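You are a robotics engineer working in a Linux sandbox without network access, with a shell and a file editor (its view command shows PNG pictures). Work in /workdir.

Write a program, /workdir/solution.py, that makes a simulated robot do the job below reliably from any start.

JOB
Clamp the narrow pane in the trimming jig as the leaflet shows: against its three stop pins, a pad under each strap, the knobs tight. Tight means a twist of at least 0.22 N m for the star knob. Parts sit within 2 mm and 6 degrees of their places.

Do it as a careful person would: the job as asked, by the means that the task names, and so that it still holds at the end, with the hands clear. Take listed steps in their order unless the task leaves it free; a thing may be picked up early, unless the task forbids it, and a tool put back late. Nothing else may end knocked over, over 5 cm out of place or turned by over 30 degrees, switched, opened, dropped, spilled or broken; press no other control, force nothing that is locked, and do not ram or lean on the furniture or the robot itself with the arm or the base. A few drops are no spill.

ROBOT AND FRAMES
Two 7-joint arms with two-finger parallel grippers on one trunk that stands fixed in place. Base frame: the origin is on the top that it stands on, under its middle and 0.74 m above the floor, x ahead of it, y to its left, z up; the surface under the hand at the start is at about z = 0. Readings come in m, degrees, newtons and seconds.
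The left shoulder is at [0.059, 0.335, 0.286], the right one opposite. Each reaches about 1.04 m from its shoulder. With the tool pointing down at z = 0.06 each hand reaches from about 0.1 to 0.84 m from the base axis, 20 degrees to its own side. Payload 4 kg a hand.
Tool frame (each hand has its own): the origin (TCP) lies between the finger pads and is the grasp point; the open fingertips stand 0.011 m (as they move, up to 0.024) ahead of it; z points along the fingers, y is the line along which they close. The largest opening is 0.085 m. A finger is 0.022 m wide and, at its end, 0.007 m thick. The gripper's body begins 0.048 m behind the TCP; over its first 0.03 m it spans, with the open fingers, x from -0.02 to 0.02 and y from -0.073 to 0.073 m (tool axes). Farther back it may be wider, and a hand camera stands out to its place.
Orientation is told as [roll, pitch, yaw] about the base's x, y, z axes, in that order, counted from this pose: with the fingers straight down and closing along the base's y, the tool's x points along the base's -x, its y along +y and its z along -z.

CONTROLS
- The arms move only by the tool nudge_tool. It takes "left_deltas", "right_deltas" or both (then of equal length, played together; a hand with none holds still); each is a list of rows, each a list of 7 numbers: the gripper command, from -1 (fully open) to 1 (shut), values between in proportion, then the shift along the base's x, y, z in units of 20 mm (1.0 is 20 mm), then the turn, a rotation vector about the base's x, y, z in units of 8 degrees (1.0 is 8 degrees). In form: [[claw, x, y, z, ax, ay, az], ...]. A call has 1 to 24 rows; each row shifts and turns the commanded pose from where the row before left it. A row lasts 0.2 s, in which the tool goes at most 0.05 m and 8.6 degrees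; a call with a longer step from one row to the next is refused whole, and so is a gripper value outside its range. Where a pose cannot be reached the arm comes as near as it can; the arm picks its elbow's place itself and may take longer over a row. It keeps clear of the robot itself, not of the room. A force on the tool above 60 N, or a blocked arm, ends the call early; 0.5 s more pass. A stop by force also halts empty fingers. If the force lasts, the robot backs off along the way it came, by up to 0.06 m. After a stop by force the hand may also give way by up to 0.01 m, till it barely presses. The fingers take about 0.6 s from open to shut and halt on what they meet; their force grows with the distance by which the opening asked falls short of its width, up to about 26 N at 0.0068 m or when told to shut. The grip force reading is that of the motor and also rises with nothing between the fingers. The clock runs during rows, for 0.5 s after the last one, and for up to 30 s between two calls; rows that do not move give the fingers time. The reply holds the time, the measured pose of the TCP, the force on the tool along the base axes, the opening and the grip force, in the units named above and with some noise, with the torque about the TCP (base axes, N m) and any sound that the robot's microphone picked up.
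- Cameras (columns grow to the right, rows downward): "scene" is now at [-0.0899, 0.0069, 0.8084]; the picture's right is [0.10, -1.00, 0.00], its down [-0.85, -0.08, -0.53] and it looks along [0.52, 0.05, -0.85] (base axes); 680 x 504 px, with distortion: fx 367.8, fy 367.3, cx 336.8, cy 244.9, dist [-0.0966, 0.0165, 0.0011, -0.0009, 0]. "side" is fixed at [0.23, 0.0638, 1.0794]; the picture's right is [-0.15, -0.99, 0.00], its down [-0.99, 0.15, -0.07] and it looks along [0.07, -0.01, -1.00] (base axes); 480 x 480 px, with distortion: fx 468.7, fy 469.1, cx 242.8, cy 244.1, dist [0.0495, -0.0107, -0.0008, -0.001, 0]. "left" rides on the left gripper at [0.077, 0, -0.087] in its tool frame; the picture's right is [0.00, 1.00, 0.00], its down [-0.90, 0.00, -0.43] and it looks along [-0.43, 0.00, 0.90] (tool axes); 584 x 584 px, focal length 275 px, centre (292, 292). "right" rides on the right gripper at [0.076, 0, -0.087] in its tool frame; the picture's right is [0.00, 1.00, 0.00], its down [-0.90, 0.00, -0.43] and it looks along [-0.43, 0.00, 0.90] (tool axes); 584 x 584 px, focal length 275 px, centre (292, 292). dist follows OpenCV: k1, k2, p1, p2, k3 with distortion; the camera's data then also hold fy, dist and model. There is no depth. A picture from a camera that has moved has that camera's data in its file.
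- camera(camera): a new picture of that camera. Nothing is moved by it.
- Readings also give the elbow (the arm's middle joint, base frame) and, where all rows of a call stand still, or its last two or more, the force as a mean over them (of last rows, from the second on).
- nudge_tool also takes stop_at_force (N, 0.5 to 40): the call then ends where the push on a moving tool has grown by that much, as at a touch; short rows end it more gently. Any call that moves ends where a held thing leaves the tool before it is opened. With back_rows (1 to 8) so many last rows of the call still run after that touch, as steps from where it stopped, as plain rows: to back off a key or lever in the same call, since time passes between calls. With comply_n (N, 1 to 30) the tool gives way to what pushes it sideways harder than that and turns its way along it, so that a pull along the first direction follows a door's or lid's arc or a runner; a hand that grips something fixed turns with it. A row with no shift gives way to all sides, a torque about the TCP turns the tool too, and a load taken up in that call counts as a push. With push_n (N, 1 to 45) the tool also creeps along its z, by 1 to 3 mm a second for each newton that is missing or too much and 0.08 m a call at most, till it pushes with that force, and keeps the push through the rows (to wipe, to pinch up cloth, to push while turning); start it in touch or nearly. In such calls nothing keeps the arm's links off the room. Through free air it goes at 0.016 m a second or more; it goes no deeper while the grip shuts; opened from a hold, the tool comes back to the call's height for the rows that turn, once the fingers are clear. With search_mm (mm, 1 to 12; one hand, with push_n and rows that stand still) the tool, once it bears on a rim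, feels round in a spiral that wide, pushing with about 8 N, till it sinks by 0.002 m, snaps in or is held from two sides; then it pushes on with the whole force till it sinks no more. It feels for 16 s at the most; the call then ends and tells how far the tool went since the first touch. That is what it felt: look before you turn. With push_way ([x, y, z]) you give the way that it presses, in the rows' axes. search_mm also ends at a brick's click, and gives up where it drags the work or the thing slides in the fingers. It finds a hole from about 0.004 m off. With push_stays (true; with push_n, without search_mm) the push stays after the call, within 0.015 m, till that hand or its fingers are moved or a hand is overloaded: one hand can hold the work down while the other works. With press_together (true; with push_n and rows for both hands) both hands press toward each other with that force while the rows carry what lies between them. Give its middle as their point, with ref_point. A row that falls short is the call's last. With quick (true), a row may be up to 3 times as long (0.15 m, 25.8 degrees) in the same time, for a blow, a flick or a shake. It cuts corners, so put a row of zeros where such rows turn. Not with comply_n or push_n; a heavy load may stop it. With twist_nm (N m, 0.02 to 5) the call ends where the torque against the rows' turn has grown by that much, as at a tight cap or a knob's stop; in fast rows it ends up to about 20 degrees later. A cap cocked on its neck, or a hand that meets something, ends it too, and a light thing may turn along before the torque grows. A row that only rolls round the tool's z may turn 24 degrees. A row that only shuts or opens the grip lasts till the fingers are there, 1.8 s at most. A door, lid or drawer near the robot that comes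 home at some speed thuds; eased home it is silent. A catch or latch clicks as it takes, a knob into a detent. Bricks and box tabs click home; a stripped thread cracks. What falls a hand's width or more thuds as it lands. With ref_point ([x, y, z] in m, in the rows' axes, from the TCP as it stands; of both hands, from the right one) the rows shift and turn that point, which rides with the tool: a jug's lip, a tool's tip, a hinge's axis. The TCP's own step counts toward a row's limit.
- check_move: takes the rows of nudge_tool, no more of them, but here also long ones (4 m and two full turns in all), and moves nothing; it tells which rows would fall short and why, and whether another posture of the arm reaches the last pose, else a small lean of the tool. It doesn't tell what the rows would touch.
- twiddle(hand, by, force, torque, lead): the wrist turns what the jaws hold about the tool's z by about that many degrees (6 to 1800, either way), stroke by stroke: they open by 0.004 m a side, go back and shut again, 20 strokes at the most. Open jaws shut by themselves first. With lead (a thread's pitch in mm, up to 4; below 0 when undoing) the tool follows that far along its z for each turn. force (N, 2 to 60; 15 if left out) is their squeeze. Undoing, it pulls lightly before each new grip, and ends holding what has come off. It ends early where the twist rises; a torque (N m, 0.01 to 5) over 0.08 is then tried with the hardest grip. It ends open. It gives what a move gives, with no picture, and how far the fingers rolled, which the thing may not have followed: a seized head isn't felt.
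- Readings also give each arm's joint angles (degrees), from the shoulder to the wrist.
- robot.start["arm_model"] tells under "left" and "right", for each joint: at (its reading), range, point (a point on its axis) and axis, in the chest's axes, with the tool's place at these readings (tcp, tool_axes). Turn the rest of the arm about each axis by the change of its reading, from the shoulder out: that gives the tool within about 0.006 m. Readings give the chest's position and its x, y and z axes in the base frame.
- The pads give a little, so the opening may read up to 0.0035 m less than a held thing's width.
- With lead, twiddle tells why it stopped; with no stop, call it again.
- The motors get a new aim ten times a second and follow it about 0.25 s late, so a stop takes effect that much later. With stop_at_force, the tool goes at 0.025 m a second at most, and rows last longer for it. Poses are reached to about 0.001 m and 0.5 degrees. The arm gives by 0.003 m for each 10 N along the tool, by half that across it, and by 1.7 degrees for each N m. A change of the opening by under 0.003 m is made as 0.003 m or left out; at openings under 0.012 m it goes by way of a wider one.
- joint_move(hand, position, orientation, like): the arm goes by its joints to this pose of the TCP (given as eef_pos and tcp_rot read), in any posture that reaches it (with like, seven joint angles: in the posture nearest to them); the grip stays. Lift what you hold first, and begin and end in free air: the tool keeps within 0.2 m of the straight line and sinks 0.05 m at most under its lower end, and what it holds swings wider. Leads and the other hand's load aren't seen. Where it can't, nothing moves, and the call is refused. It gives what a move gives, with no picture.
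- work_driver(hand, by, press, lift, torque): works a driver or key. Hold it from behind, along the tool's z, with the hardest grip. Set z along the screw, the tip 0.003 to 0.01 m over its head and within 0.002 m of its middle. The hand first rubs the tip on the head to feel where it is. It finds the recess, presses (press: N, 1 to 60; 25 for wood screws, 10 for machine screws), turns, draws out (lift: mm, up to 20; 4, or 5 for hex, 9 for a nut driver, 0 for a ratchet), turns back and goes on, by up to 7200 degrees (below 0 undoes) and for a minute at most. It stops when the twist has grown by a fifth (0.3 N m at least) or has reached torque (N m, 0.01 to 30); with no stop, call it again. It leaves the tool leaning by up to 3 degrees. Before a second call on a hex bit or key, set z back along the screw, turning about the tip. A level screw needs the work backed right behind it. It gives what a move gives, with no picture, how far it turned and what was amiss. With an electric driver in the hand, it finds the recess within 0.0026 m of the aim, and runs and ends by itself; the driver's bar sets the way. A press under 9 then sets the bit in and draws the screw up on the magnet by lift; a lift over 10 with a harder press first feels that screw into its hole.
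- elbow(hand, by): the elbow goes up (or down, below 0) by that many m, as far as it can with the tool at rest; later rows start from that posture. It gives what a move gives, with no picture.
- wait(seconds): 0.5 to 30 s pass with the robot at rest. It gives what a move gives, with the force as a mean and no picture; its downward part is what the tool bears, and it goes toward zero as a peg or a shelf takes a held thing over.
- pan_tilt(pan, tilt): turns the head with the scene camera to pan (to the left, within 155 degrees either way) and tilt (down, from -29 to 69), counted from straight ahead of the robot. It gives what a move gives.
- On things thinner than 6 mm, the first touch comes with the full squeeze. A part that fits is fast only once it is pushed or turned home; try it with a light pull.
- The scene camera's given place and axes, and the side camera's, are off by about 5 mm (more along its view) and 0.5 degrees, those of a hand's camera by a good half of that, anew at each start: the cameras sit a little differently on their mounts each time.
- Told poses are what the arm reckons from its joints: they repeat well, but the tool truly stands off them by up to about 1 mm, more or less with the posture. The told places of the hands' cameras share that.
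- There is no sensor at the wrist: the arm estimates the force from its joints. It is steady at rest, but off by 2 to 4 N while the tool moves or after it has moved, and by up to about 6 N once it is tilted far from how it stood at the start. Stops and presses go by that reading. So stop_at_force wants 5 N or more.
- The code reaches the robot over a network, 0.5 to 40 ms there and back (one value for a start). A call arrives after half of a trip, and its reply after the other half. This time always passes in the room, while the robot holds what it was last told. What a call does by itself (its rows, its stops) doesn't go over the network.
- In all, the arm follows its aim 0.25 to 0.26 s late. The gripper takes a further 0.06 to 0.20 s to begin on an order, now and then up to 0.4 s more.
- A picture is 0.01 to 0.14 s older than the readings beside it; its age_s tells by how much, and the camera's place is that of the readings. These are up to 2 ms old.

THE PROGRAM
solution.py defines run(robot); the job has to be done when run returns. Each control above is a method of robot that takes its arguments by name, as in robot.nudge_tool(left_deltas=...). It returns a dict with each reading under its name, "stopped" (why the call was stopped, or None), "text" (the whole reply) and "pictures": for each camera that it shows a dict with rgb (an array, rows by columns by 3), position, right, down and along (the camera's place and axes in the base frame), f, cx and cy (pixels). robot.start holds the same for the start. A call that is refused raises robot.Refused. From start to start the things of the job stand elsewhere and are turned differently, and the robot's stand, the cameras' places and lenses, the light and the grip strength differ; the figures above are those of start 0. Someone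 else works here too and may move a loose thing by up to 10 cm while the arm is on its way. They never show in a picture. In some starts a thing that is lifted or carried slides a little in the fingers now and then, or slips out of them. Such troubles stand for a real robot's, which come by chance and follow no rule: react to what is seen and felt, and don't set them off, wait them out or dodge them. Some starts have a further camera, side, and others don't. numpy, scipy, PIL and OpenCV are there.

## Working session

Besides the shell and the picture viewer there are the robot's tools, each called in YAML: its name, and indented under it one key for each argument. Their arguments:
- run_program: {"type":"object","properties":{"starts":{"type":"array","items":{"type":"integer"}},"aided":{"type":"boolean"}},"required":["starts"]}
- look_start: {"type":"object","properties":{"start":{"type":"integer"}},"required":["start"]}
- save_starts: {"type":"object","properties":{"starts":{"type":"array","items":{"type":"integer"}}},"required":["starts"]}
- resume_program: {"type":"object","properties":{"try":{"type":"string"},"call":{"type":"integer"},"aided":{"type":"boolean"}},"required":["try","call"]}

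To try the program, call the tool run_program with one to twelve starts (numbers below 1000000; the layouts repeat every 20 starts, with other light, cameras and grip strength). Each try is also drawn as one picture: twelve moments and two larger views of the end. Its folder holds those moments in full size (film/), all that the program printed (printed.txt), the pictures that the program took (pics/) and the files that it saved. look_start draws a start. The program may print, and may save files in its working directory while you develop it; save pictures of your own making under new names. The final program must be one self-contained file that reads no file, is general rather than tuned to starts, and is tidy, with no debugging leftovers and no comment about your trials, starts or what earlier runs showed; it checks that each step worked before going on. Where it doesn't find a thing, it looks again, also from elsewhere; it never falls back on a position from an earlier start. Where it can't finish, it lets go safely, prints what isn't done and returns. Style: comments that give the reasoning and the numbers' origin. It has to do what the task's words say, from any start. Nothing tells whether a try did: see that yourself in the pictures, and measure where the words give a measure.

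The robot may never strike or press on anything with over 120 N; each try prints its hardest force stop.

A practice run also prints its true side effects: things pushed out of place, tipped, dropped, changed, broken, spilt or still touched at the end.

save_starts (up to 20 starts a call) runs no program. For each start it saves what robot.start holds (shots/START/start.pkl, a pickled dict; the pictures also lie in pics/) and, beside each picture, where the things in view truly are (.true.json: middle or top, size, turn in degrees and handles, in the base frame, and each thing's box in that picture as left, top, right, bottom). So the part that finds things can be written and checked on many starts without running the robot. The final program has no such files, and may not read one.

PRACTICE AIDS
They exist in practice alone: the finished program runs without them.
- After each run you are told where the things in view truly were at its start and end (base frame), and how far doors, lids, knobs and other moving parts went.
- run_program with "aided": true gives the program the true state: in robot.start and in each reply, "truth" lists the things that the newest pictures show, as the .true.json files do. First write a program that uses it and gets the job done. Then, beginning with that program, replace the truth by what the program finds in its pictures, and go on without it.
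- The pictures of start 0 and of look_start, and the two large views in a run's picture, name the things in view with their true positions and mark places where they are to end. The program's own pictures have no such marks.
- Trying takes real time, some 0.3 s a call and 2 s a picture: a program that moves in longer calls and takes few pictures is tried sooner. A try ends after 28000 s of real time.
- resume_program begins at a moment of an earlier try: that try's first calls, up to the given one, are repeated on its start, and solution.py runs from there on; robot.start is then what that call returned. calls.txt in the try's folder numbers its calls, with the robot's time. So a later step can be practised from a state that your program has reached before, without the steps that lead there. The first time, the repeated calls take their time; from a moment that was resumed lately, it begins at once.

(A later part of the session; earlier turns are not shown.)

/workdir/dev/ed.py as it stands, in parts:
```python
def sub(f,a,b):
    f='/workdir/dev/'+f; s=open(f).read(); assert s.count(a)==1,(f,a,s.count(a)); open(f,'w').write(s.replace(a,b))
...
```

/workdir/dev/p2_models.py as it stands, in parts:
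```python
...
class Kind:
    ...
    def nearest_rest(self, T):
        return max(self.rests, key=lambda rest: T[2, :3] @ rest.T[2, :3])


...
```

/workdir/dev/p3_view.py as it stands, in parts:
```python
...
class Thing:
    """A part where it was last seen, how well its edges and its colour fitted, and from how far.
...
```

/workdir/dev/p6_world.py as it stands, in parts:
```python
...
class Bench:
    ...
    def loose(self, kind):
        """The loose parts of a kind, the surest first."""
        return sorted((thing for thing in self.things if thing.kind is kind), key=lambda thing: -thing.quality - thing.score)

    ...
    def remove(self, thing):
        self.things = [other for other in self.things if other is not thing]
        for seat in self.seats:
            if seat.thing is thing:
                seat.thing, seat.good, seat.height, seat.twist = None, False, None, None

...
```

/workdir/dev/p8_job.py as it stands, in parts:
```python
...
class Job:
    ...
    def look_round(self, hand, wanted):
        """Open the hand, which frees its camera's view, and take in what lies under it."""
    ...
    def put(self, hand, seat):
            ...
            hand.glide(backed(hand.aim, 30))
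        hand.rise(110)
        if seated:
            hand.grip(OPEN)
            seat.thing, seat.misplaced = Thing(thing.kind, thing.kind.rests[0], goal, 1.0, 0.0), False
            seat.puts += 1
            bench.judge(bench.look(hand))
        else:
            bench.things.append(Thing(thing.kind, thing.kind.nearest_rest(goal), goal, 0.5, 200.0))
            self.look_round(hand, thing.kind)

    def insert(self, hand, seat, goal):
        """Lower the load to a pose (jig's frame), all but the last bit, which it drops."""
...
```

```bash
cd /workdir; cat dev/p7_plan.py dev/p5_hand.py
```

```text
# ----------------------------------------------------------------------------
# Choosing a hand and a grip.
# ----------------------------------------------------------------------------
HOVER = 80.0     # a part is first looked at from this far over the grip
OVER_JIG = 86.0  # a load comes over its seat this high: 19 mm over the studs
# About the line along which the jaws close; above 0 the camera is on the upper side.  A lean
# reaches near the shoulder, far out or under the leaflet, and lets a fallen part be turned up.
LEANS = (0, 15, -15, 30, -30, 45, 60)
SLOPE = 0.68     # the sine of the steepest that line may be; beyond it the knuckles meet the bench

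# A hand at a tool pose: its posture a little higher up, and by how much its jaws may be
# wider than the part.  With drag, it doesn't grip the part but pulls it that way.
Stance = collections.namedtuple("Stance", "cost hand tool width spare joints drag", defaults=[None])


def backed(tool, by):
    """A tool drawn back from a grip: upwards, but square to the line along which its jaws close."""
    return pose(by * unit(EZ - tool[2, 1] * tool[:3, 1])) @ tool


def lowest(solids):
    return min(solid.low[2] for solid in solids)


def shortfall(tool, width, floor):
    """How far a tool has to rise for its slightly opened fingertips to stay 2 mm over a floor."""
    tips = corners((-11, 11), (-width / 2 - 11, width / 2 + 11), (tip_reach(width),))
    return max(floor + 2 - apply(tool, tips)[:, 2].min(), 0)


def grips_on(thing):
    """The tool poses that grip a thing as it lies, with their widths and costs."""
    floor = lowest(thing.solids)
    for grip in thing.kind.grips:
        axis, point = thing.T[:3, :3] @ grip.axis, apply(thing.T, grip.point)
        for across, lean in itertools.product((axis, -axis), LEANS) if abs(axis[2]) < SLOPE else ():
            T = DOWN @ pose(turn=(0, lean, 0))
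            # A leaning finger holds with its lower corner, 11 mm from its middle.
            corner, hold = apply(T, [(-x * np.clip(lean / full, -1, 1), 0, tip_reach(grip.width))
                                     for x, full in ((11, 1), (8, 30))])
            T[:3, 3] = -hold[0], 0, -grip.bite - corner[2]
            T = flat(*point, heading(across) - 90) @ pose(turn=(90 - angle_between(across, EZ), 0, 0)) @ T
            short = shortfall(T, grip.width, floor) / norm(across[:2])
            if short < 5:  # which leaves a bite of 3 mm on the pane, the flattest part
                yield backed(T, short), grip.width, grip.cost


def lean_cost(tool):
    """Upright is surest; with the camera on the low side it sees less and comes near the bench."""
    lean, camera_low, slope = lean_of(tool), tool[2, 0] < -0.05, abs(tool[2, 1])
    return lean / 10 * (1 + camera_low / 2) + 3 * slope if lean < (52 if camera_low else 65) and slope < SLOPE else np.inf


def cheapest(options):
    return min(filter(None, options), key=lambda option: option[0], default=None)


class Planner:
    """Plans how a thing gets to a seat (with none, out of the way), for the bench as it stands now."""

    def __init__(self, ways, thing, seat):
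        self.ways, self.bench, self.thing, self.seat = ways, ways.bench, thing, seat
        self.others = self.bench.standing(thing) + TRUNK + [hand.arm.column for hand in self.bench.hands]
        self.known = {}
        self.fall = 7  # where a leaning finger reaches lower than the part does, the part may drop so far

    def stance(self, hand, tool, width, rise):
        """How a hand can come down by rise to a pose, or None."""
        key = hand.side, width, (tool.round(2) + 0.0).tobytes()
            self.known[key] = self._stance(hand, tool, width, rise) if lean_cost(tool) < np.inf else None

    def _stance(self, hand, tool, width, rise):
        joints, cost = self.ways.posture(hand, backed(tool, rise), tool)
        if cost > 8:
            return None
        # The sizes of the hand's body are less sure than those of the fingers.
        body = [solid.moved(tool) for solid in [PALM] + WRIST]
        near = [solid for solid in self.others if (solid.low[:2] < tool[:2, 3] + 260).all() and (solid.high[:2] > tool[:2, 3] - 260).all()]
        room = min(clearance(body, near, 14), lowest(body)) - 8
        margin, spare = max((min(room, spare / 2, clearance([solid.moved(tool) for solid in finger_solids(round(width + spare))], near, 6)), spare)
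                            for spare in (12, 8, 5))
        # Fingers are set down within 1 mm.  Once the part is in them, a plan isn't given up for a hair.
        if margin < (0.7 if hand.load else 1.4):
            return None
        return Stance(cost + lean_cost(tool) + (6 - margin) / 2, hand, tool, width, spare, joints)

    def seating(self, hand, grasp, width):
        """The stances in which a hand with this grasp puts the part into its seat."""
        goals = [self.bench.jig @ self.seat.aim @ flat(0, 0, self.seat.drop, turn) for turn in self.seat.turns] if self.seat else []
        return filter(None, (self.stance(hand, goal @ inv(grasp), width, OVER_JIG - goal[2, 3]) for goal in goals))

    def spots(self):
        """Free places on the bench from which a hand can take the part to its seat, first those
        that both hands reach with ease."""
        kind, hands = self.thing.kind, self.bench.hands
        places = corners(np.arange(200.0, 580, 20), self.bench.jig[1, 3] + np.arange(-440.0, 441, 20), (5,))
        # Room for the part, and beside it for fingers that come at it from any side.
        free = np.min([solid.gap(places) for solid in self.others], 0) - norm(kind.rests[0].half)
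        reach = np.array([np.linalg.norm((places - hand.arm.shoulder)[:, :2], axis=1) for hand in hands])
        cost = np.maximum(np.abs(reach - 470) - 120, 0).sum(0) + 4 * np.maximum(60 - free, 0)
        cost += np.linalg.norm(places - self.thing.middle, axis=1) / 10
        cost[free < 20] = np.inf
        spots = []
        while cost.min() < np.inf and len(spots) < 5:
            spot = places[cost.argmin(), :2]
            cost[np.linalg.norm(places[:, :2] - spot, axis=1) < 80] = np.inf
            there = Thing(kind, kind.rests[0], flat(*spot) @ kind.rests[0].T, 1.0, 0.0)
            if not self.seat or self.best_grip(there, self.seating, 0, first=True):
                spots.append(spot)
        return spots

    def setting_down(self, hand, grasp, width, attitudes, further=()):
        """The stances in which a hand with this grasp puts the part on the best free place that
        serves; with further, it has to be able to go on from there in one of those ways."""
        poses = []
        for attitude in attitudes:
            T = pose(turn=attitude)
            points = np.vstack([solid.points for solid in self.thing.kind.shape.placed(T)])
            tool = flat(*-points.mean(0)[:2], -points[:, 2].min()) @ T @ inv(grasp)
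            if lean_cost(tool) < np.inf and shortfall(tool, width, 0) < self.fall:
                poses.append(raised(tool, shortfall(tool, width, 0)))
        for spot in self.spots if poses else ():
            tools = (flat(*spot, 0, yaw) @ T for T in sorted(poses, key=lean_cost)[:2] for yaw in range(0, 360, 45))
            stances = [stance for stance in (self.stance(hand, tool, width, CARRY + 4) for tool in tools)
                       if stance and (not further or self.goes_on(stance.tool @ grasp, further))]
            if stances:
                return stances
        return []

    def goes_on(self, T, further):
        """Whether the part, let go at T, can go on in one of some ways.  A round part's spin hardly matters."""
        kind = self.thing.kind
        key = len(further), (np.r_[T[:2, 3] / 20, 4 * T[:3, 2], 4 * T[:3, 0] * (kind.rests[0].period >= 180)].round() + 0.0).tobytes()
            there = Thing(kind, None, raised(T, -lowest(kind.shape.placed(T))), 1.0, 0.0)
            self.known[key] = any(self.best_grip(there, onward, first=True) for onward in further[::-1])

    def onward(self):
        """Where the part may go, in the order of preference: into its seat; else onto the bench, to be
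        gripped afresh there: upright, toppling upright, halfway to upright, or just as it lies now.
        One that leans on others shifts as it is gripped, so it never goes straight to its seat."""
        kind = self.thing.kind
        ways = [self.seating] + [functools.partial(self.setting_down, attitudes=each) for each in ([(0, 0, 0)], kind.toppling)]
        for each in (kind.halfway, [turn_of(self.thing.rest.T)]):
            ways.append(functools.partial(self.setting_down, attitudes=each, further=tuple(ways)))
        return ways[self.thing.askew:]

    def best_grip(self, thing, onward, most=90, first=False):
        """The best stance, or else the first, of those that lean no more than most, for a thing
        that is to go on in one way."""
        best, least = None, np.inf
        for tool, width, extra in sorted(grips_on(thing), key=lambda grip: grip[2] + lean_cost(grip[0])):
            for hand in self.bench.hands if extra + lean_cost(tool) < least and lean_of(tool) < most + 1 else ():
                stance = self.stance(hand, tool, width, HOVER)
                if stance:
                    cost = stance.cost + extra + self.ways.effort(hand, stance.joints) - 4 * is_over(hand, tool)
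                    then = cost < least and cheapest(onward(hand, inv(tool) @ thing.T, width))
                    if then and cost + then.cost < least:
                        best, least = stance, -np.inf if first else cost + then.cost
        return best

    def pick(self):
        """The best stance for gripping the thing so that it can go on, or None."""
        return next(filter(None, (self.best_grip(self.thing, onward) for onward in self.onward())), None)

    def drag(self):
        """For a thing that lies too close to others for the fingers: the best stance for pressing the shut
        fingertips on it and pulling it 30 mm, away from them and towards a free place, or None."""
        solids, options = self.thing.solids, []
        walls = [solid for solid in self.others if solid.high[2] > lowest(solids) + 2]

        def gap(way):
            return clearance([solid.moved(pose(way)) for solid in solids], walls, 25)

        def merit(way):
            return gap(way) - min((norm((self.thing.middle + way)[:2] - spot) for spot in self.spots), default=0) / 4

        for way in ring(30, 0, count=16):
            gain = merit(way) - merit(0 * way)
            if gain > 2 and min(gap(share * way) for share in (0.2, 0.6, 1)) > min(gap(0 * way), 2) - 0.5:
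                spot = self.thing.middle[:2] + way[:2] / 10
                under = corners(spot[0] + np.arange(-8, 9, 4), spot[1] + np.arange(-8, 9, 4), np.arange(0, 100, 0.5))
                top = max(under[solid.gap(under) < 0, 2].max(initial=0) for solid in solids)
                for hand, yaw, lean in itertools.product(self.bench.hands, range(0, 360, 30), (0, 20, 40)):
                    tool = flat(*spot, top + 11 * np.sin(np.radians(lean)), yaw) @ DOWN @ pose(turn=(0, lean, 0)) @ pose(-tip_reach(0) * EZ)
                    start = self.stance(hand, tool, 0, HOVER)
                    if start and self.stance(hand, pose(way) @ tool, 0, HOVER):
                        cost = start.cost + self.ways.effort(hand, start.joints) - 4 * is_over(hand, tool) - gain / 2
                        options.append(start._replace(cost=cost, drag=way))
        return cheapest(options)

    def put(self, hand):
        """The best stance for putting a hand's load down, and whether that is in the seat.
        A load that sits deeper in the fingers than was planned may have to drop further."""
        for fall, onward in itertools.product((self.fall, 25), self.onward()):
            self.fall = fall
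            stance = cheapest(stance._replace(cost=stance.cost + self.ways.effort(hand, stance.joints))
                              for stance in onward(hand, hand.grasp, hand.width))
            if stance:
                return stance, onward == self.seating
        raise Trouble(f"the {hand.side} hand has nowhere to put the {self.thing.kind.name}")


def is_over(hand, tool):
    """Whether a hand hovers so near a grip that it can go on by small steps."""
    return norm((backed(tool, HOVER) - hand.tool)[:3, 3]) < 25 and norm(turn_of(tool @ inv(hand.tool))) < 14


# ----------------------------------------------------------------------------
# One hand: moving it and gripping.
# ----------------------------------------------------------------------------
DOWN = pose(turn=(0, 180, 0))  # the tool at rest: fingers down, closing along the base's y
TOUCH = 6.0                    # N; the force reading is off by 2 to 4 N while the tool moves
TIGHT = 0.22                   # N m, as the job asks
TWIST = 0.4                    # N m: that, with room for the wrist's error of about 0.1


class Trouble(Exception):
    """A step didn't work out; the job looks at how things stand and tries again."""


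class Hand:
    def __init__(self, side, robot, readings):
        self.side, self.robot, self.readings = side, robot, readings
        self.arm = Arm(robot.start["arm_model"][side], 1000 * np.array(readings["chest position"]))
        self.aim = self.tool           # rows count from the commanded pose, not the reached one
        self.asked = self.opening
        # Out to its own side, above everything on the bench and clear of the other arm's work.
        self.berth = self.arm.shoulder + (230, 330 * self.arm.outward, 50)
        self.parked = None             # the arm's solids when it is there
        self.mount = None              # its camera's pose in the tool's frame, once measured
        self.load = self.grasp = None  # the thing held, and its pose in the tool's frame
        self.width = 0.0               # the opening at which it was gripped

    def reading(self, name):
        return np.array(self.readings[f"{self.side}_{name}"], float)

    @property
    def tool(self):
        T = pose(1000 * self.reading("eef_pos"))
        T[:3, :3] = Rotation.from_euler("xyz", self.reading("tcp_rot"), degrees=True).as_matrix() @ DOWN[:3, :3]
        return T

    @property
    def joints(self):
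        return self.reading("joint angles")

    @property
    def roll(self):
        """The last joint's angle, counted about the tool's z."""
        return self.joints[6] * self.arm.signs[6]

    @property
    def opening(self):
        return 1000 * float(self.reading("opening"))

    @property
    def is_parked(self):
        return norm(self.tool[:3, 3] - self.berth) < 30

    def solids(self):
        tool = self.tool
        return [solid.moved(tool) for solid in hand_solids(self.opening)] + self.arm.links(self.joints)

    def load_solids(self):
        return self.load.kind.shape.placed(self.tool @ self.grasp) if self.load else []

    def call(self, control, **arguments):
        """Use a control, keep its readings, and notice at once if the load has gone."""
        reply = getattr(self.robot, control)(**arguments)
        self.readings.update(reply)
        if reply["stopped"]: print("      stopped:", reply["stopped"][:150])  # dev
        if self.load and self.opening < self.width - 5:
            self.aim, name, self.load = self.tool, self.load.kind.name, None
            raise Trouble(f"the {name} slipped out of the {self.side} hand")
        return reply

    def move(self, target, step=20.0, still=0, **options):
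        """Go straight to a pose in rows of step mm, then rest for some rows.  Returns whether
        a force stopped the move."""
        shift, turn = target[:3, 3] - self.aim[:3, 3], turn_of(target @ inv(self.aim))
        count = int(np.ceil(max(norm(shift) / step, norm(turn) / 8, 1)))
        claw = float(np.clip(1 - 2 * self.asked / OPEN, -1, 1))
        rows = [[claw, *map(float, shift / count / 20), *map(float, turn / count / 8)]] * count + [[claw] + [0.0] * 6] * still
        for first in range(0, len(rows), 24):
            stopped = self.call("nudge_tool", **{f"{self.side}_deltas": rows[first:first + 24]}, **options)["stopped"]
            if stopped:
                self.aim = self.tool
                return True
        self.aim = self.tool if "push_n" in options else target
        # The arm gives 0.3 mm a newton at most.  A push leaves its true aim a few mm deeper
        # than the tool; a larger miss means that it fell short.
        miss = norm((self.tool - self.aim)[:3, 3]) - 0.3 * norm(self.reading("wrist_force"))
        if miss > 3:
            self.aim = self.tool
        if miss > 9:
            raise Trouble(f"the {self.side} arm fell short of {target[:3, 3].round()}")
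        return False

    def shift(self, by, **options):
        return self.move(pose(by) @ self.aim, **options)

    def glide(self, target, step=12.0, **options):
        """A move that should meet nothing.  It ends at rest, so that a picture is sharp and in step."""
        if self.move(target, step, still=1, **options):
            raise Trouble(f"the {self.side} hand met something")

    def settle(self, target, point, within=0.35):
        """Bring a point (tool's frame) to where it would be at the target pose.  The joints
        move in steps of up to 1 mm, so the aim is corrected by part of what is still missing."""
        for attempt in range(5):
            miss, twist = apply(target, point) - apply(self.tool, point), turn_of(target @ inv(self.tool))
            if norm(miss[:2]) < within and abs(miss[2]) < 1 and norm(twist) < 0.6:
                return
            about = pose(apply(self.aim, point))
            correction = pose(miss * (0.6 if attempt else 1)) @ about @ pose(turn=twist * (norm(twist) > 0.4)) @ inv(about)
            self.glide(correction @ self.aim, stop_at_force=10)
        if norm(apply(target, point) - apply(self.tool, point)) > 3:
            raise Trouble(f"the {self.side} hand doesn't get to {target[:3, 3].round()}")

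    def rise(self, height):
        """Straight up, till the fingers and their load are at least so high."""
        tool = self.tool
        solids = [solid.moved(tool) for solid in hand_solids(self.opening)] + self.load_solids()
        self.glide(raised(self.aim, max(height - min(solid.low[2] for solid in solids), 0)))

    def grip(self, opening):
        self.asked = opening
        self.move(self.aim)

    def twiddle(self, by, squeeze):
        """Screw down the knob between the fingers.  Returns the twist that ended it, if one did."""
        reply = self.call("twiddle", hand=self.side, by=by, force=squeeze, lead=PITCH, torque=TWIST)
        print("      twiddle", {k: v for k, v in reply.items() if not k.startswith(("left", "right", "chest", "head", "text", "pictures", "truth"))}, self.joints)  # dev
        self.aim, self.asked, why = self.tool, self.opening, reply["stopped"] or ""
        slipped = re.search(r"([\d.]+) N m", why)
        return float(slipped[1]) if slipped else TWIST * ("torque asked" in why)

    def hop(self, target, joints):
        """Go by the joints to a pose, in the posture nearest to the given one."""
        angles = Rotation.from_matrix(target[:3, :3] @ DOWN[:3, :3].T).as_euler("xyz", degrees=True)
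        stopped = self.call("joint_move", hand=self.side, position=[float(v) / 1000 for v in target[:3, 3]],
                            orientation=[float(v) for v in angles], like=[float(v) for v in joints])["stopped"]
        print("      hop", self.side, target[:3, 3].round(), round(lean_of(target)), joints.round(), "off", np.abs(self.joints - joints).max().round(), self.readings["t"])  # dev
        if stopped or norm((self.tool - target)[:3, 3]) > 6:
            self.aim = self.tool
            raise Trouble(f"the {self.side} arm was stopped on its way")
        self.aim = target
```

```bash
cd /workdir; python3 - <<'E'
import sys
sys.path.insert(0,'dev')
from ed import *
sub('p8_job.py','''            bench.things.append(Thing(thing.kind, thing.kind.nearest_rest(goal), goal, 0.5, 200.0))
            self.look_round(hand, thing.kind)
''','''            let_go = Thing(thing.kind, thing.kind.nearest_rest(goal), goal, 0.5, 200.0)
            bench.things.append(let_go)
            count = len(bench.loose(thing.kind))
            self.look_round(hand, thing.kind)
            if len(bench.loose(thing.kind)) > count:  # it has toppled, and was seen where it came to rest
                bench.remove(let_go)
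''')
E
cat dev/p1_geom.py dev/p2_models.py
```

```text
import collections
import functools
import itertools
import re

import cv2
import numpy as np
from scipy.spatial import ConvexHull
from scipy.spatial.transform import Rotation

# ----------------------------------------------------------------------------
# Poses.  Lengths are mm and angles degrees everywhere; a pose is a 4x4 matrix.
# ----------------------------------------------------------------------------
EX, EY, EZ = np.eye(3)


def unit(v):
    v = np.asarray(v, float)
    return v / np.maximum(np.linalg.norm(v, axis=-1, keepdims=True), 1e-12)


def wrap(angle, period=360.0):
    return (angle + period / 2) % period - period / 2


def pose(place=(0, 0, 0), turn=(0, 0, 0)):
    """The pose at a place, turned by a rotation vector."""
    T = np.eye(4)
    T[:3, :3] = cv2.Rodrigues(np.radians(np.array(turn, float)))[0]
    T[:3, 3] = place
    return T


def flat(x, y, z=0.0, yaw=0.0):
    return pose((x, y, z), (0, 0, yaw))


def raised(T, dz):
    return flat(0, 0, dz) @ T


def inv(T):
    out = np.eye(4)
    out[:3, :3] = T[:3, :3].T
    out[:3, 3] = -T[:3, :3].T @ T[:3, 3]
    return out


def apply(T, points):
    return np.asarray(points, float) @ T[:3, :3].T + T[:3, 3]


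def turn_of(R):
    return np.degrees(Rotation.from_matrix(R[:3, :3]).as_rotvec())


def axis_turns(angles, axis):
    """Rotation matrices about "z" or "y"."""
    c, s = np.cos(np.radians(angles)), np.sin(np.radians(angles))
    i, j = (0, 1) if axis == "z" else (2, 0)
    R = np.tile(np.eye(3), (len(angles), 1, 1))
    R[:, i, i], R[:, j, j], R[:, j, i], R[:, i, j] = c, c, s, -s
    return R


def heading(v):
    return np.degrees(np.arctan2(v[1], v[0]))


def angle_between(a, b):
    return np.degrees(np.arccos(np.clip(unit(a) @ unit(b), -1, 1)))


def lean_of(tool):
    """How far a tool is from pointing straight down."""
    return angle_between(tool[:3, 2], -EZ)


def norm(v):
    return float(np.linalg.norm(v))


# ----------------------------------------------------------------------------
# Shapes: convex solids (for hiding and for clearance) and the edges they show.
# ----------------------------------------------------------------------------
def corners(xs, ys, zs):
    return np.array(list(itertools.product(xs, ys, zs)), float)


def ring(radius, z, centre=(0, 0), count=24):
    a = np.arange(count) * 2 * np.pi / count
    return np.c_[centre[0] + radius * np.cos(a), centre[1] + radius * np.sin(a), np.full(count, float(z))]


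class Solid:
    """A convex body: its corners, the planes that bound it, and a wire of points on its skin."""

    def __init__(self, points, spacing=4.0):
        self.points = np.asarray(points, float)
        hull = ConvexHull(self.points)
        self.planes = hull.equations[np.unique(hull.equations.round(3) + 0.0, axis=0, return_index=True)[1]]
        pairs = {tuple(sorted(pair)) for face in hull.simplices for pair in itertools.combinations(face, 2)}
        wire = np.vstack([np.linspace(a, b, int(norm(b - a) / spacing) + 2) for a, b in self.points[list(pairs)]])
        self.wire = np.vstack([self.points, wire[np.unique((wire / spacing).round(), axis=0, return_index=True)[1]]])
        self.low, self.high = self.points.min(0), self.points.max(0)

    def moved(self, T):
        out = object.__new__(Solid)
        out.points, out.wire = apply(T, self.points), apply(T, self.wire)
        out.low, out.high = out.points.min(0), out.points.max(0)
        normals = self.planes[:, :3] @ T[:3, :3].T
        out.planes = np.c_[normals, self.planes[:, 3] - normals @ T[:3, 3]]
        return out

    def gap(self, points):
        """How far points are outside (a lower bound; below 0 inside)."""
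        return (points @ self.planes[:, :3].T + self.planes[:, 3]).max(-1)

    def hides(self, points, eye, grow=0.0):
        """Which sight lines from the points to the eye pass through the body."""
        start = points @ self.planes[:, :3].T + self.planes[:, 3] - grow
        slope = self.planes[:, :3] @ eye + self.planes[:, 3] - grow - start
        cross = -start / np.where(np.abs(slope) < 1e-9, 1e-9, slope)
        enter = np.where(slope < -1e-9, cross, 0).max(1, initial=0)
        leave = np.where(slope >= -1e-9, cross, 1).min(1, initial=1)
        return enter < leave


def clearance(solids, others, enough):
    """The least gap between two sets of solids, counted up to enough."""
    least = enough
    for a, b in itertools.product(solids, others):
        if max((a.low - b.high).max(), (b.low - a.high).max()) < least:
            least = min(least, a.gap(b.wire).min(), b.gap(a.wire).min())
    return least


def rod(a, b, radius):
    """An eight-sided prism round the capsule from a to b."""
    way = unit(np.subtract(b, a))
    side = unit(np.cross(way, EX if abs(way[0]) < 0.9 else EY))
    rim = ring(radius * 1.05, 0, count=8) @ np.array([side, np.cross(way, side), way])
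    return Solid(np.vstack([a + rim - 0.4 * radius * way, b + rim + 0.4 * radius * way,
                            a - radius * way, b + radius * way]), 25.0)


class Shape:
    """Solids and sample points on edges.  An edge has a way (its tangent) and the
    normals of its two faces; the outline of a cylinder is kept as axis and radius."""

    def __init__(self, spacing=2.0):
        self.spacing = spacing
        self.solids = []
        self.rows = np.zeros((0, 15))
        self.likeness = lambda view, T, others: 1.0  # a further test of a pose, where edges alone mislead

    def add(self, points, ways, face_a, face_b, weight, radius=0.0, outline=False):
        rows = np.zeros((len(points), 15))
        rows[:, 0:3], rows[:, 3:6], rows[:, 6:9], rows[:, 9:12] = points, unit(ways), face_a, face_b
        rows[:, 12:] = weight, radius, outline
        self.rows = np.vstack([self.rows, rows])

    def _along(self, a, b):
        a, b = np.asarray(a, float), np.asarray(b, float)
        count = max(1, int(norm(b - a) / self.spacing + 0.27))
        return a + np.outer((np.arange(count) + 1.0) / (count + 1), b - a), b - a

    def line(self, a, b, face_a=EZ, face_b=EZ, weight=1.0):
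        self.add(*self._along(a, b), face_a, face_b, weight)

    def loop(self, points, side=None, weight=1.0, face=EZ):
        """A level, anticlockwise polygon; side +1 if its walls face out, -1 if in."""
        for a, b in zip(points, np.roll(points, -1, 0)):
            self.line(a, b, face, face if side is None else side * unit(np.cross(b - a, EZ)), weight)

    def circle(self, radius, z, centre=(0, 0), face=EZ, wall=False, weight=1.0, count=24, outline=False):
        out = ring(1, 0, count=count)
        self.add(ring(radius, z, centre, count), np.cross(EZ, out), face, out if wall else face, weight, 0, outline)

    def flank(self, radius, z0, z1, centre=(0, 0), weight=1.0):
        for side in (-1, 1):
            self.add(*self._along((*centre, z0), (*centre, z1)), EZ, EZ, weight, side * radius)

    def body(self, points, weight=1.0, foot=0.3):
        """A polyhedron with its sharp edges.  Those at its foot count less, since the
        shadow that gathers there blurs them."""
        solid = Solid(points, 2 * self.spacing)
        self.solids.append(solid)
        on = np.abs(solid.points @ solid.planes[:, :3].T + solid.planes[:, 3]) < 0.02
        low = solid.points[:, 2] < solid.points[:, 2].min() + 0.02
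        for i, j in itertools.combinations(range(len(on)), 2):
            faces = solid.planes[on[i] & on[j], :3]
            if len(faces) == 2 and faces[0] @ faces[1] < 0.9:
                self.line(solid.points[i], solid.points[j], *faces, weight * (foot if low[i] and low[j] else 1))

    def fill(self, *points):
        self.solids.append(Solid(np.vstack(points)))

    def placed(self, T):
        return [solid.moved(T) for solid in self.solids]

    def edges(self, eye):
        """Edge points and ways as seen from an eye (shape's frame), and which face it."""
        points, ways, radius = self.rows[:, :3], self.rows[:, 3:6], self.rows[:, 13:14]
        sight = eye - points
        across = sight - ways * (sight * ways).sum(1, keepdims=True)
        cos = np.minimum(np.abs(radius) / np.maximum(np.linalg.norm(across, axis=1, keepdims=True), 1e-6), 1)
        across = unit(across)
        points = points + np.abs(radius) * cos * across + radius * np.sqrt(1 - cos ** 2) * np.cross(ways, across)
        a, b = ((unit(sight) * self.rows[:, k:k + 3]).sum(1) > 0.02 for k in (6, 9))
        return points, ways, np.where(self.rows[:, 14] > 0, a ^ b, a | b) | (radius[:, 0] != 0)


def rectangle(x0, x1, y0, y1, z):
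    return np.array([(x0, y0, z), (x1, y0, z), (x1, y1, z), (x0, y1, z)], float)


# ----------------------------------------------------------------------------
# The kit.  Sizes are those of the jig and its parts, measured on the real things;
# the places are those of the leaflet's view from above.  The jig's frame has its
# origin on the plate under the middle of the clamped pane, x towards the studs.
# ----------------------------------------------------------------------------
PLATE = 20.0                                        # height of the plate over the bench
HOLES = [(0.0, 84.3), (-36.3, 50.0), (-36.3, -50.0)]  # pane's half size + pin's radius + 0.3
STUDS = [(44.0, 45.0), (44.0, -45.0)]
STUD_TOP = 47.0
SHANK = 14.0                                        # length of a pin's shank
GLASS = 7.5                                         # the glass's top over the pane's underside
HEEL = GLASS + 12.0                                 # pad's top, level with the heel blocks' seats
STRAP_TOP = HEEL + 12.0
THREAD = STUD_TOP - 6.0                             # a knob drops this far before its thread takes
PITCH = 1.25                                        # M8


def jig_shape():
    shape = Shape(4.0)
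    shape.body(corners((-75, 95), (-125, 125), (-PLATE, 0)), foot=0.05)
    shape.loop(rectangle(-69.9, -58.1, -34.9, 34.9, 0))  # name plate
    shape.fill(corners((-69.9, -58.1), (-34.9, 34.9), (-1, 0)))
    for hole in HOLES:
        shape.circle(5.0, 0, hole, count=16)
        shape.circle(8.4, 0, hole)                       # bush
    for bolt in itertools.product((-61, 81), (-111, 111)):
        shape.fill(ring(9.5, 0, bolt, 8), ring(9.5, 7, bolt, 8))
    shape.spacing = 2.5
    for stud in STUDS:
        y = stud[1]
        shape.fill(ring(3.8, 0, stud, 12), ring(3.8, STUD_TOP, stud, 12))
        shape.flank(3.7, 0, STUD_TOP, stud)
        shape.fill(corners((66, 88), (y - 17, y + 17), (0, HEEL)))
        for x, out in ((66.1, -EX), (88, EX)):
            shape.line((x, y - 12, HEEL), (x, y + 12, HEEL), out, EZ, 0.5)
            shape.line((x, y - 17, 0), (x, y + 17, 0), out, out, 0.5)
        for side in (-1, 1):                             # cheeks of the heel block
            wall = y + side * 16.9
            shape.fill(corners((66, 88), (wall, wall - side * 4), (0, 26)))
            shape.line((66, wall, 26), (88, wall, 26), side * EY, EZ)
            shape.line((66, wall, 0), (88, wall, 0), side * EY, side * EY, 0.5)
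            for x, out in ((66.1, -EX), (88, EX)):
                shape.line((x, wall, 0), (x, wall, 26), out, side * EY)
    return shape


def pin_shape():
    """Origin at the shank's end.  The bare shank mirrors the bench, so it counts less."""
    shape = Shape(1.4)
    shape.fill(ring(9, SHANK, count=16), ring(9, 33, count=16), ring(8, 34, count=16))
    shape.fill(ring(4.7, 0, count=8), ring(4.7, SHANK, count=8))
    shape.flank(8.8, SHANK, 33)
    shape.circle(8.8, 33.1, wall=True, count=36, outline=True)
    shape.circle(8.8, SHANK + 0.4, face=-EZ, wall=True, count=36)
    shape.flank(4.7, 1, SHANK, weight=0.5)
    shape.circle(4.5, 0.5, face=-EZ, wall=True, weight=0.2)
    shape.likeness = pin_likeness
    return shape


def pin_likeness(view, T, others):
    """The edges of a pin's head fit either way round.  Its top, though, is plain red, while
    its steel shank glints: its brightness varies by some 0.6 (as a logarithm) across it,
    that of bare ground by 0.1."""
    red = PIN.tint(*view.tints[:3])
    sight = unit(view.eye - apply(T, (0, 0, 24)))
    if T[:3, 2] @ sight > 0.45:
        points = apply(T, np.vstack([ring(radius, 34, count=8) for radius in (2, 5)]))
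        share = ((view.sample(red, points, True) | ~view.sees(points, others)).mean() - 0.55) / 0.3
    else:
        across = np.outer(np.linspace(-4.5, 4.5, 13), unit(np.cross(T[:3, 2], sight)))
        points = apply(T, np.outer((2, 4, 6, 8), EZ))[:, None] + across
        glint = np.ptp(np.log(view.colours(view.project(points))[..., 2] + DARK), axis=1)
        share = (np.median(glint * ~view.sample(red, points, False).all(1)) - 0.1) / 0.2
    return 0.6 + 0.4 * np.clip(share, 0, 1)


def pane_shape():
    shape = Shape(3.0)
    shape.body(corners((-27, 27), (-75, 75), (0, 10.2)))
    shape.loop(rectangle(-21, 21, -69, 69, 10.2), weight=0.7)
    return shape


def pad_shape():
    shape = Shape(1.5)
    shape.body(corners((-13.95, 13.95), (-19.95, 19.95), (0.1, 11.8)))
    return shape


def strap_shape():
    """Origin under the hole, x towards the heel; the nose tapers from above."""
    shape = Shape(2.0)
    profile = [(-52.9, 0), (39.9, 0), (39.9, 11.9), (-30.0, 11.9), (-52.9, 4.5)]
    shape.body([(x, y, z) for x, z in profile for y in (-10.95, 10.95)])
    shape.circle(4.6, 11.9, count=32)
    shape.circle(4.6, 0, face=-EZ, count=32)
    return shape


def nose_shape():
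    """The edges at the strap's tip, which alone tell its top from its underside."""
    shape = strap_shape()
    shape.rows = shape.rows[shape.rows[:, 0] < -40]
    shape.rows[:, 12] = 1
    return shape


def knob_shape():
    """Origin under the hub, a lobe along x."""
    shape = Shape(2.0)
    a = np.arange(72) * np.pi / 36
    radius = 15.9 + 1.65 * np.cos(6 * a) + 0.15 * np.cos(12 * a)
    star = np.c_[radius * np.cos(a), radius * np.sin(a), 0 * a]
    ways = np.roll(star, -1, 0) - np.roll(star, 1, 0)
    for z, face in ((21.2, EZ), (9.2, -EZ)):
        shape.add(star + z * EZ, ways, face, unit(np.cross(ways, EZ)), 1.0, outline=True)
    shape.circle(4.1, 22.0, count=32)
    shape.circle(4.1, 0.0, face=-EZ)
    shape.circle(10.3, 0.0, face=-EZ, wall=True, count=32)
    shape.flank(10.3, 0, 9, weight=0.5)
    for k in range(3):
        bar = [(x * k_, y * m, z) for x, y in ((17.3, 1.5), (12.2, 7)) for k_ in (-1, 1) for m in (-1, 1) for z in (9.2, 21.2)]
        shape.fill(apply(flat(0, 0, 0, 60 * k), bar))
    shape.fill(ring(10.3, 0, count=12), ring(10.3, 9, count=12))
    return shape


def knob_tint(a, b, light):
    """Orange patches, filled out to take in the steel hub of a knob that lies upside down."""
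    orange = ((a > 0.16) & (a < 0.56) & (b > a - 0.3)).astype(np.uint8)
    patches = cv2.morphologyEx(orange, cv2.MORPH_OPEN, np.ones((3, 3), np.uint8))
    for outline in cv2.findContours(patches, cv2.RETR_EXTERNAL, cv2.CHAIN_APPROX_SIMPLE)[0]:
        cv2.fillConvexPoly(orange, cv2.convexHull(outline), 1)
    return orange > 0


def block_shape():
    shape = Shape(4.0)
    shape.body(corners((-22, 22), (-75, 75), (0, 20)))
    for y in BLOCK_HOLES:
        shape.circle(5.0, 20, (0, y), count=12)
    return shape


def leaflet_shape():
    """An A3 sheet on an easel, leaning back by 30 degrees; origin at the middle of its foot."""
    shape = Shape(12.0)
    shape.solids.append(Solid([(x, y, z) for x, z in ((0, 0), (193, 0), (160, 265), (153, 265))
                               for y in (-212, 212)], 12.0))
    sheet = np.array([(0, -212, 1), (0, 212, 1), (153, 212, 265), (153, -212, 265)], float)
    for a, b in zip(sheet, np.roll(sheet, 1, 0)):
        shape.line(a, b, unit((-265, 0, 153)), unit((-265, 0, 153)))
    return shape


BLOCK_HOLES = (-50.0, 0.0, 50.0)
JIG, LEAFLET, NOSE = jig_shape(), leaflet_shape(), nose_shape()
PLATE_TOP = Solid(corners((-73, 93), (-123, 123), (-0.1, 0)))


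class Rest:
    """A way in which a part can lie.  T takes the part to a frame on the ground under
    its coloured bulk, whose half sizes are half; period is its symmetry about the vertical."""

    def __init__(self, name, turn, middle, half, period):
        self.name, self.half, self.period = name, np.array(half[:2], float), period
        self.height = half[2]
        self.T = flat(0, 0, self.height) @ pose(turn=turn) @ pose(-np.array(middle, float))


# A way to hold a part: a point of it and an axis along which the jaws close there, its width,
# how far the fingertips reach down past the point, and a cost for the less sure ways.
Grip = collections.namedtuple("Grip", "point axis width bite cost")


class Kind:
    """A kind of part.  tint(a, b, light) picks its pixels from their red-green ratio,
    green-blue ratio and brightness, each as a logarithm relative to the bench's wood,
    which takes out the light and the camera's cast; grey parts can't be told from the
    jig that way.  Where one grip can't turn a part upright, it is put down in an attitude
    (a rotation vector) from which it is toppling upright, or in which it stays halfway."""

    def __init__(self, name, shape, tint, rests, grips=(), toppling=(), halfway=(), grey=False):
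        self.name, self.shape, self.tint, self.rests = name, shape, tint, rests
        self.grips, self.toppling, self.halfway, self.grey = grips, toppling, halfway, grey

    def nearest_rest(self, T):
        return max(self.rests, key=lambda rest: T[2, :3] @ rest.T[2, :3])


SPOKES = ring(1, 0, count=12)
PIN = Kind(
    "stop pin", pin_shape(), lambda a, b, light: a > 0.52,
    [Rest("upright", (0, 0, 0), (0, 0, 24), (9, 9, 24), 0),
     Rest("on its side", (0, 90, 0), (0, 0, 24), (10, 9, 9), 360),
     Rest("upside down", (180, 0, 0), (0, 0, 24), (9, 9, 10), 0)],
    # The higher grip keeps a leaning finger's corner off the plate.
    [Grip((0, 0, z), axis, 18, 7.5, cost) for z, cost in ((24, 0), (28, 1)) for axis in SPOKES[:6]]
    # By its ends, it can be taken from beside a wall.
    + [Grip((0, y, 17), EZ, 34, 7.5, 3) for y in (-5, 5)],
    halfway=90 * SPOKES)
PANE = Kind(
    "pane", pane_shape(), lambda a, b, light: (a + b < -0.25) | (light < -0.7),
    [Rest("upright", (0, 0, 0), (0, 0, 7), (27, 75, 7), 180)],
    [Grip((0, y, 6), EX, 54, 4, abs(y) / 10) for y in (0, -22, 22, -45, 45)], grey=True)
PAD = Kind(
    "pad", pad_shape(), lambda a, b, light: (light > 0.15) & (a + b > -0.36) & (a + b < -0.1),
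    [Rest("upright", (0, 0, 0), (0, 0, 11), (14, 20, 11), 180),
     Rest("on its side", (0, 90, 0), (-13, 0, 6), (6, 20, 27), 180),
     Rest("on end", (90, 0, 0), (0, 19, 6), (14, 6, 39), 180)],
    # Shallow, so that the fingertips stay over the pane's frame; off the middle, they miss the pins.
    [Grip((0, y, 6), EX, 28, 1.5, abs(y) / 30) for y in (0, -9, 9)] + [Grip((0, 0, 6), EY, 40, 1.5, 2)],
    toppling=45 * SPOKES[::3])
STRAP = Kind(
    "strap", strap_shape(), lambda a, b, light: (a + b < -0.27) & (light < 0.45),
    [Rest("upright", (0, 0, 0), (-6.5, 0, 10), (46.5, 11, 10), 360),
     Rest("upside down", (180, 0, 0), (-6.5, 0, 2), (46.5, 11, 10), 360),
     Rest("on its side", (90, 0, 0), (-6.5, 9, 6), (46.5, 6, 20), 360),
     Rest("on its side", (-90, 0, 0), (-6.5, -9, 6), (46.5, 6, 20), 360)],
    [Grip((x, 0, 6), EY, 22, 4, abs(x + 3) / 10) for x in (-3, -22, 22)] + [Grip((-3, 0, 6), EZ, 12, -1, 0)],
    # It topples upright from a roll under 61 degrees, and from a pitch under 82.
    toppling=[(50, 0, 0), (-50, 0, 0), (0, 70, 0), (0, -70, 0)], grey=True)
KNOB = Kind(
    "star knob", knob_shape(), knob_tint,
    [Rest("upright", (0, 0, 0), (0, 0, 18), (14, 14, 18), 60),
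     Rest("upside down", (180, 0, 0), (0, 0, 14), (14, 14, 8), 60),
     Rest("leaning", (0, 53, 0), (0, 0, 16), (14, 14, 18), 360),
     Rest("leaning", (53, 0, 0), (0, 0, 16), (14, 14, 18), 360),
     Rest("on its side", (0, 90, 0), (0, 0, 15), (6, 15, 17.2), 360),
     Rest("on its side", (90, 0, 0), (0, 0, 15), (15, 6, 17.2), 360)],
    # Every other axis runs between the lobes, where each finger bears on two of them.
    [Grip((0, 0, 15.5), SPOKES[k], 34.4, 7, 1 - k % 2) for k in range(6)],
    halfway=90 * SPOKES)
BLOCK = Kind(
    "pin block", block_shape(), lambda a, b, light: (light > 0.17) & (a + b < -0.3),
    [Rest("upright", (0, 0, 0), (0, 0, 19), (22, 75, 19), 180)], grey=True)
KINDS = (BLOCK, PANE, PIN, KNOB, PAD, STRAP)


# ----------------------------------------------------------------------------
# The robot's own body, from its description and from pictures of it.
# ----------------------------------------------------------------------------
OPEN = 85.0


def tip_reach(opening):
    """How far the fingertips stand ahead of the TCP: they swing on 57 mm links."""
    return np.sqrt(57.15 ** 2 - (opening / 2 - 5.1) ** 2) - 32.6


@functools.lru_cache(None)
def finger_solids(opening):
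    tip, y = tip_reach(opening), opening / 2
    links = [(11.0, [(y, tip), (y + 7, tip), (y, tip - 38), (y + 7, tip - 38)]),
             (7.5, [(y + 7, tip - 3), (y + 11.5, tip - 9), (y + 15, tip - 40), (y + 7, tip - 40)]),
             (19.5, [(y + 1, tip - 39), (y + 14, tip - 39), (y + 14, tip - 48), (6, -85), (22, -85)]),
             (14.0, [(y + 13, tip - 39), (y + 31, tip - 43), (y + 32, tip - 54), (66, -90), (30, -90)])]
    return [Solid([(k * x, side * y, z) for y, z in outline for k in (-1, 1)])
            for x, outline in links for side in (-1, 1)]


PALM = Solid(np.vstack([corners((-20, 20), (-30, 30), (-48,)), ring(38, -75, count=12), ring(38, -85, count=12)]), 6.0)
WRIST = [Solid(np.vstack([ring(40, -85, count=12), ring(48, -160, count=12), ring(48, -310, count=12)]), 15.0),
         Solid(corners((35, 96), (-22, 22), (-114, -80)), 10.0),    # hand camera
         Solid(corners((-56, -30), (-24, 24), (-116, -75)), 10.0),  # box opposite it
         Solid(corners((35, 76), (-49, 49), (-168, -124)), 12.0)]   # the wrist's sensor head
TRUNK = [Solid(np.vstack([ring(62, 0, count=12), ring(62, 95, count=12)]), 15.0),
         Solid(corners((-110, 100), (-27, 27), (70, 122)), 15.0),
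         rod(np.array([-10.0, 0, 110]), np.array([-150.0, 0, 520]), 30)]


def hand_solids(opening):
    return finger_solids(int(round(opening))) + [PALM] + WRIST
```

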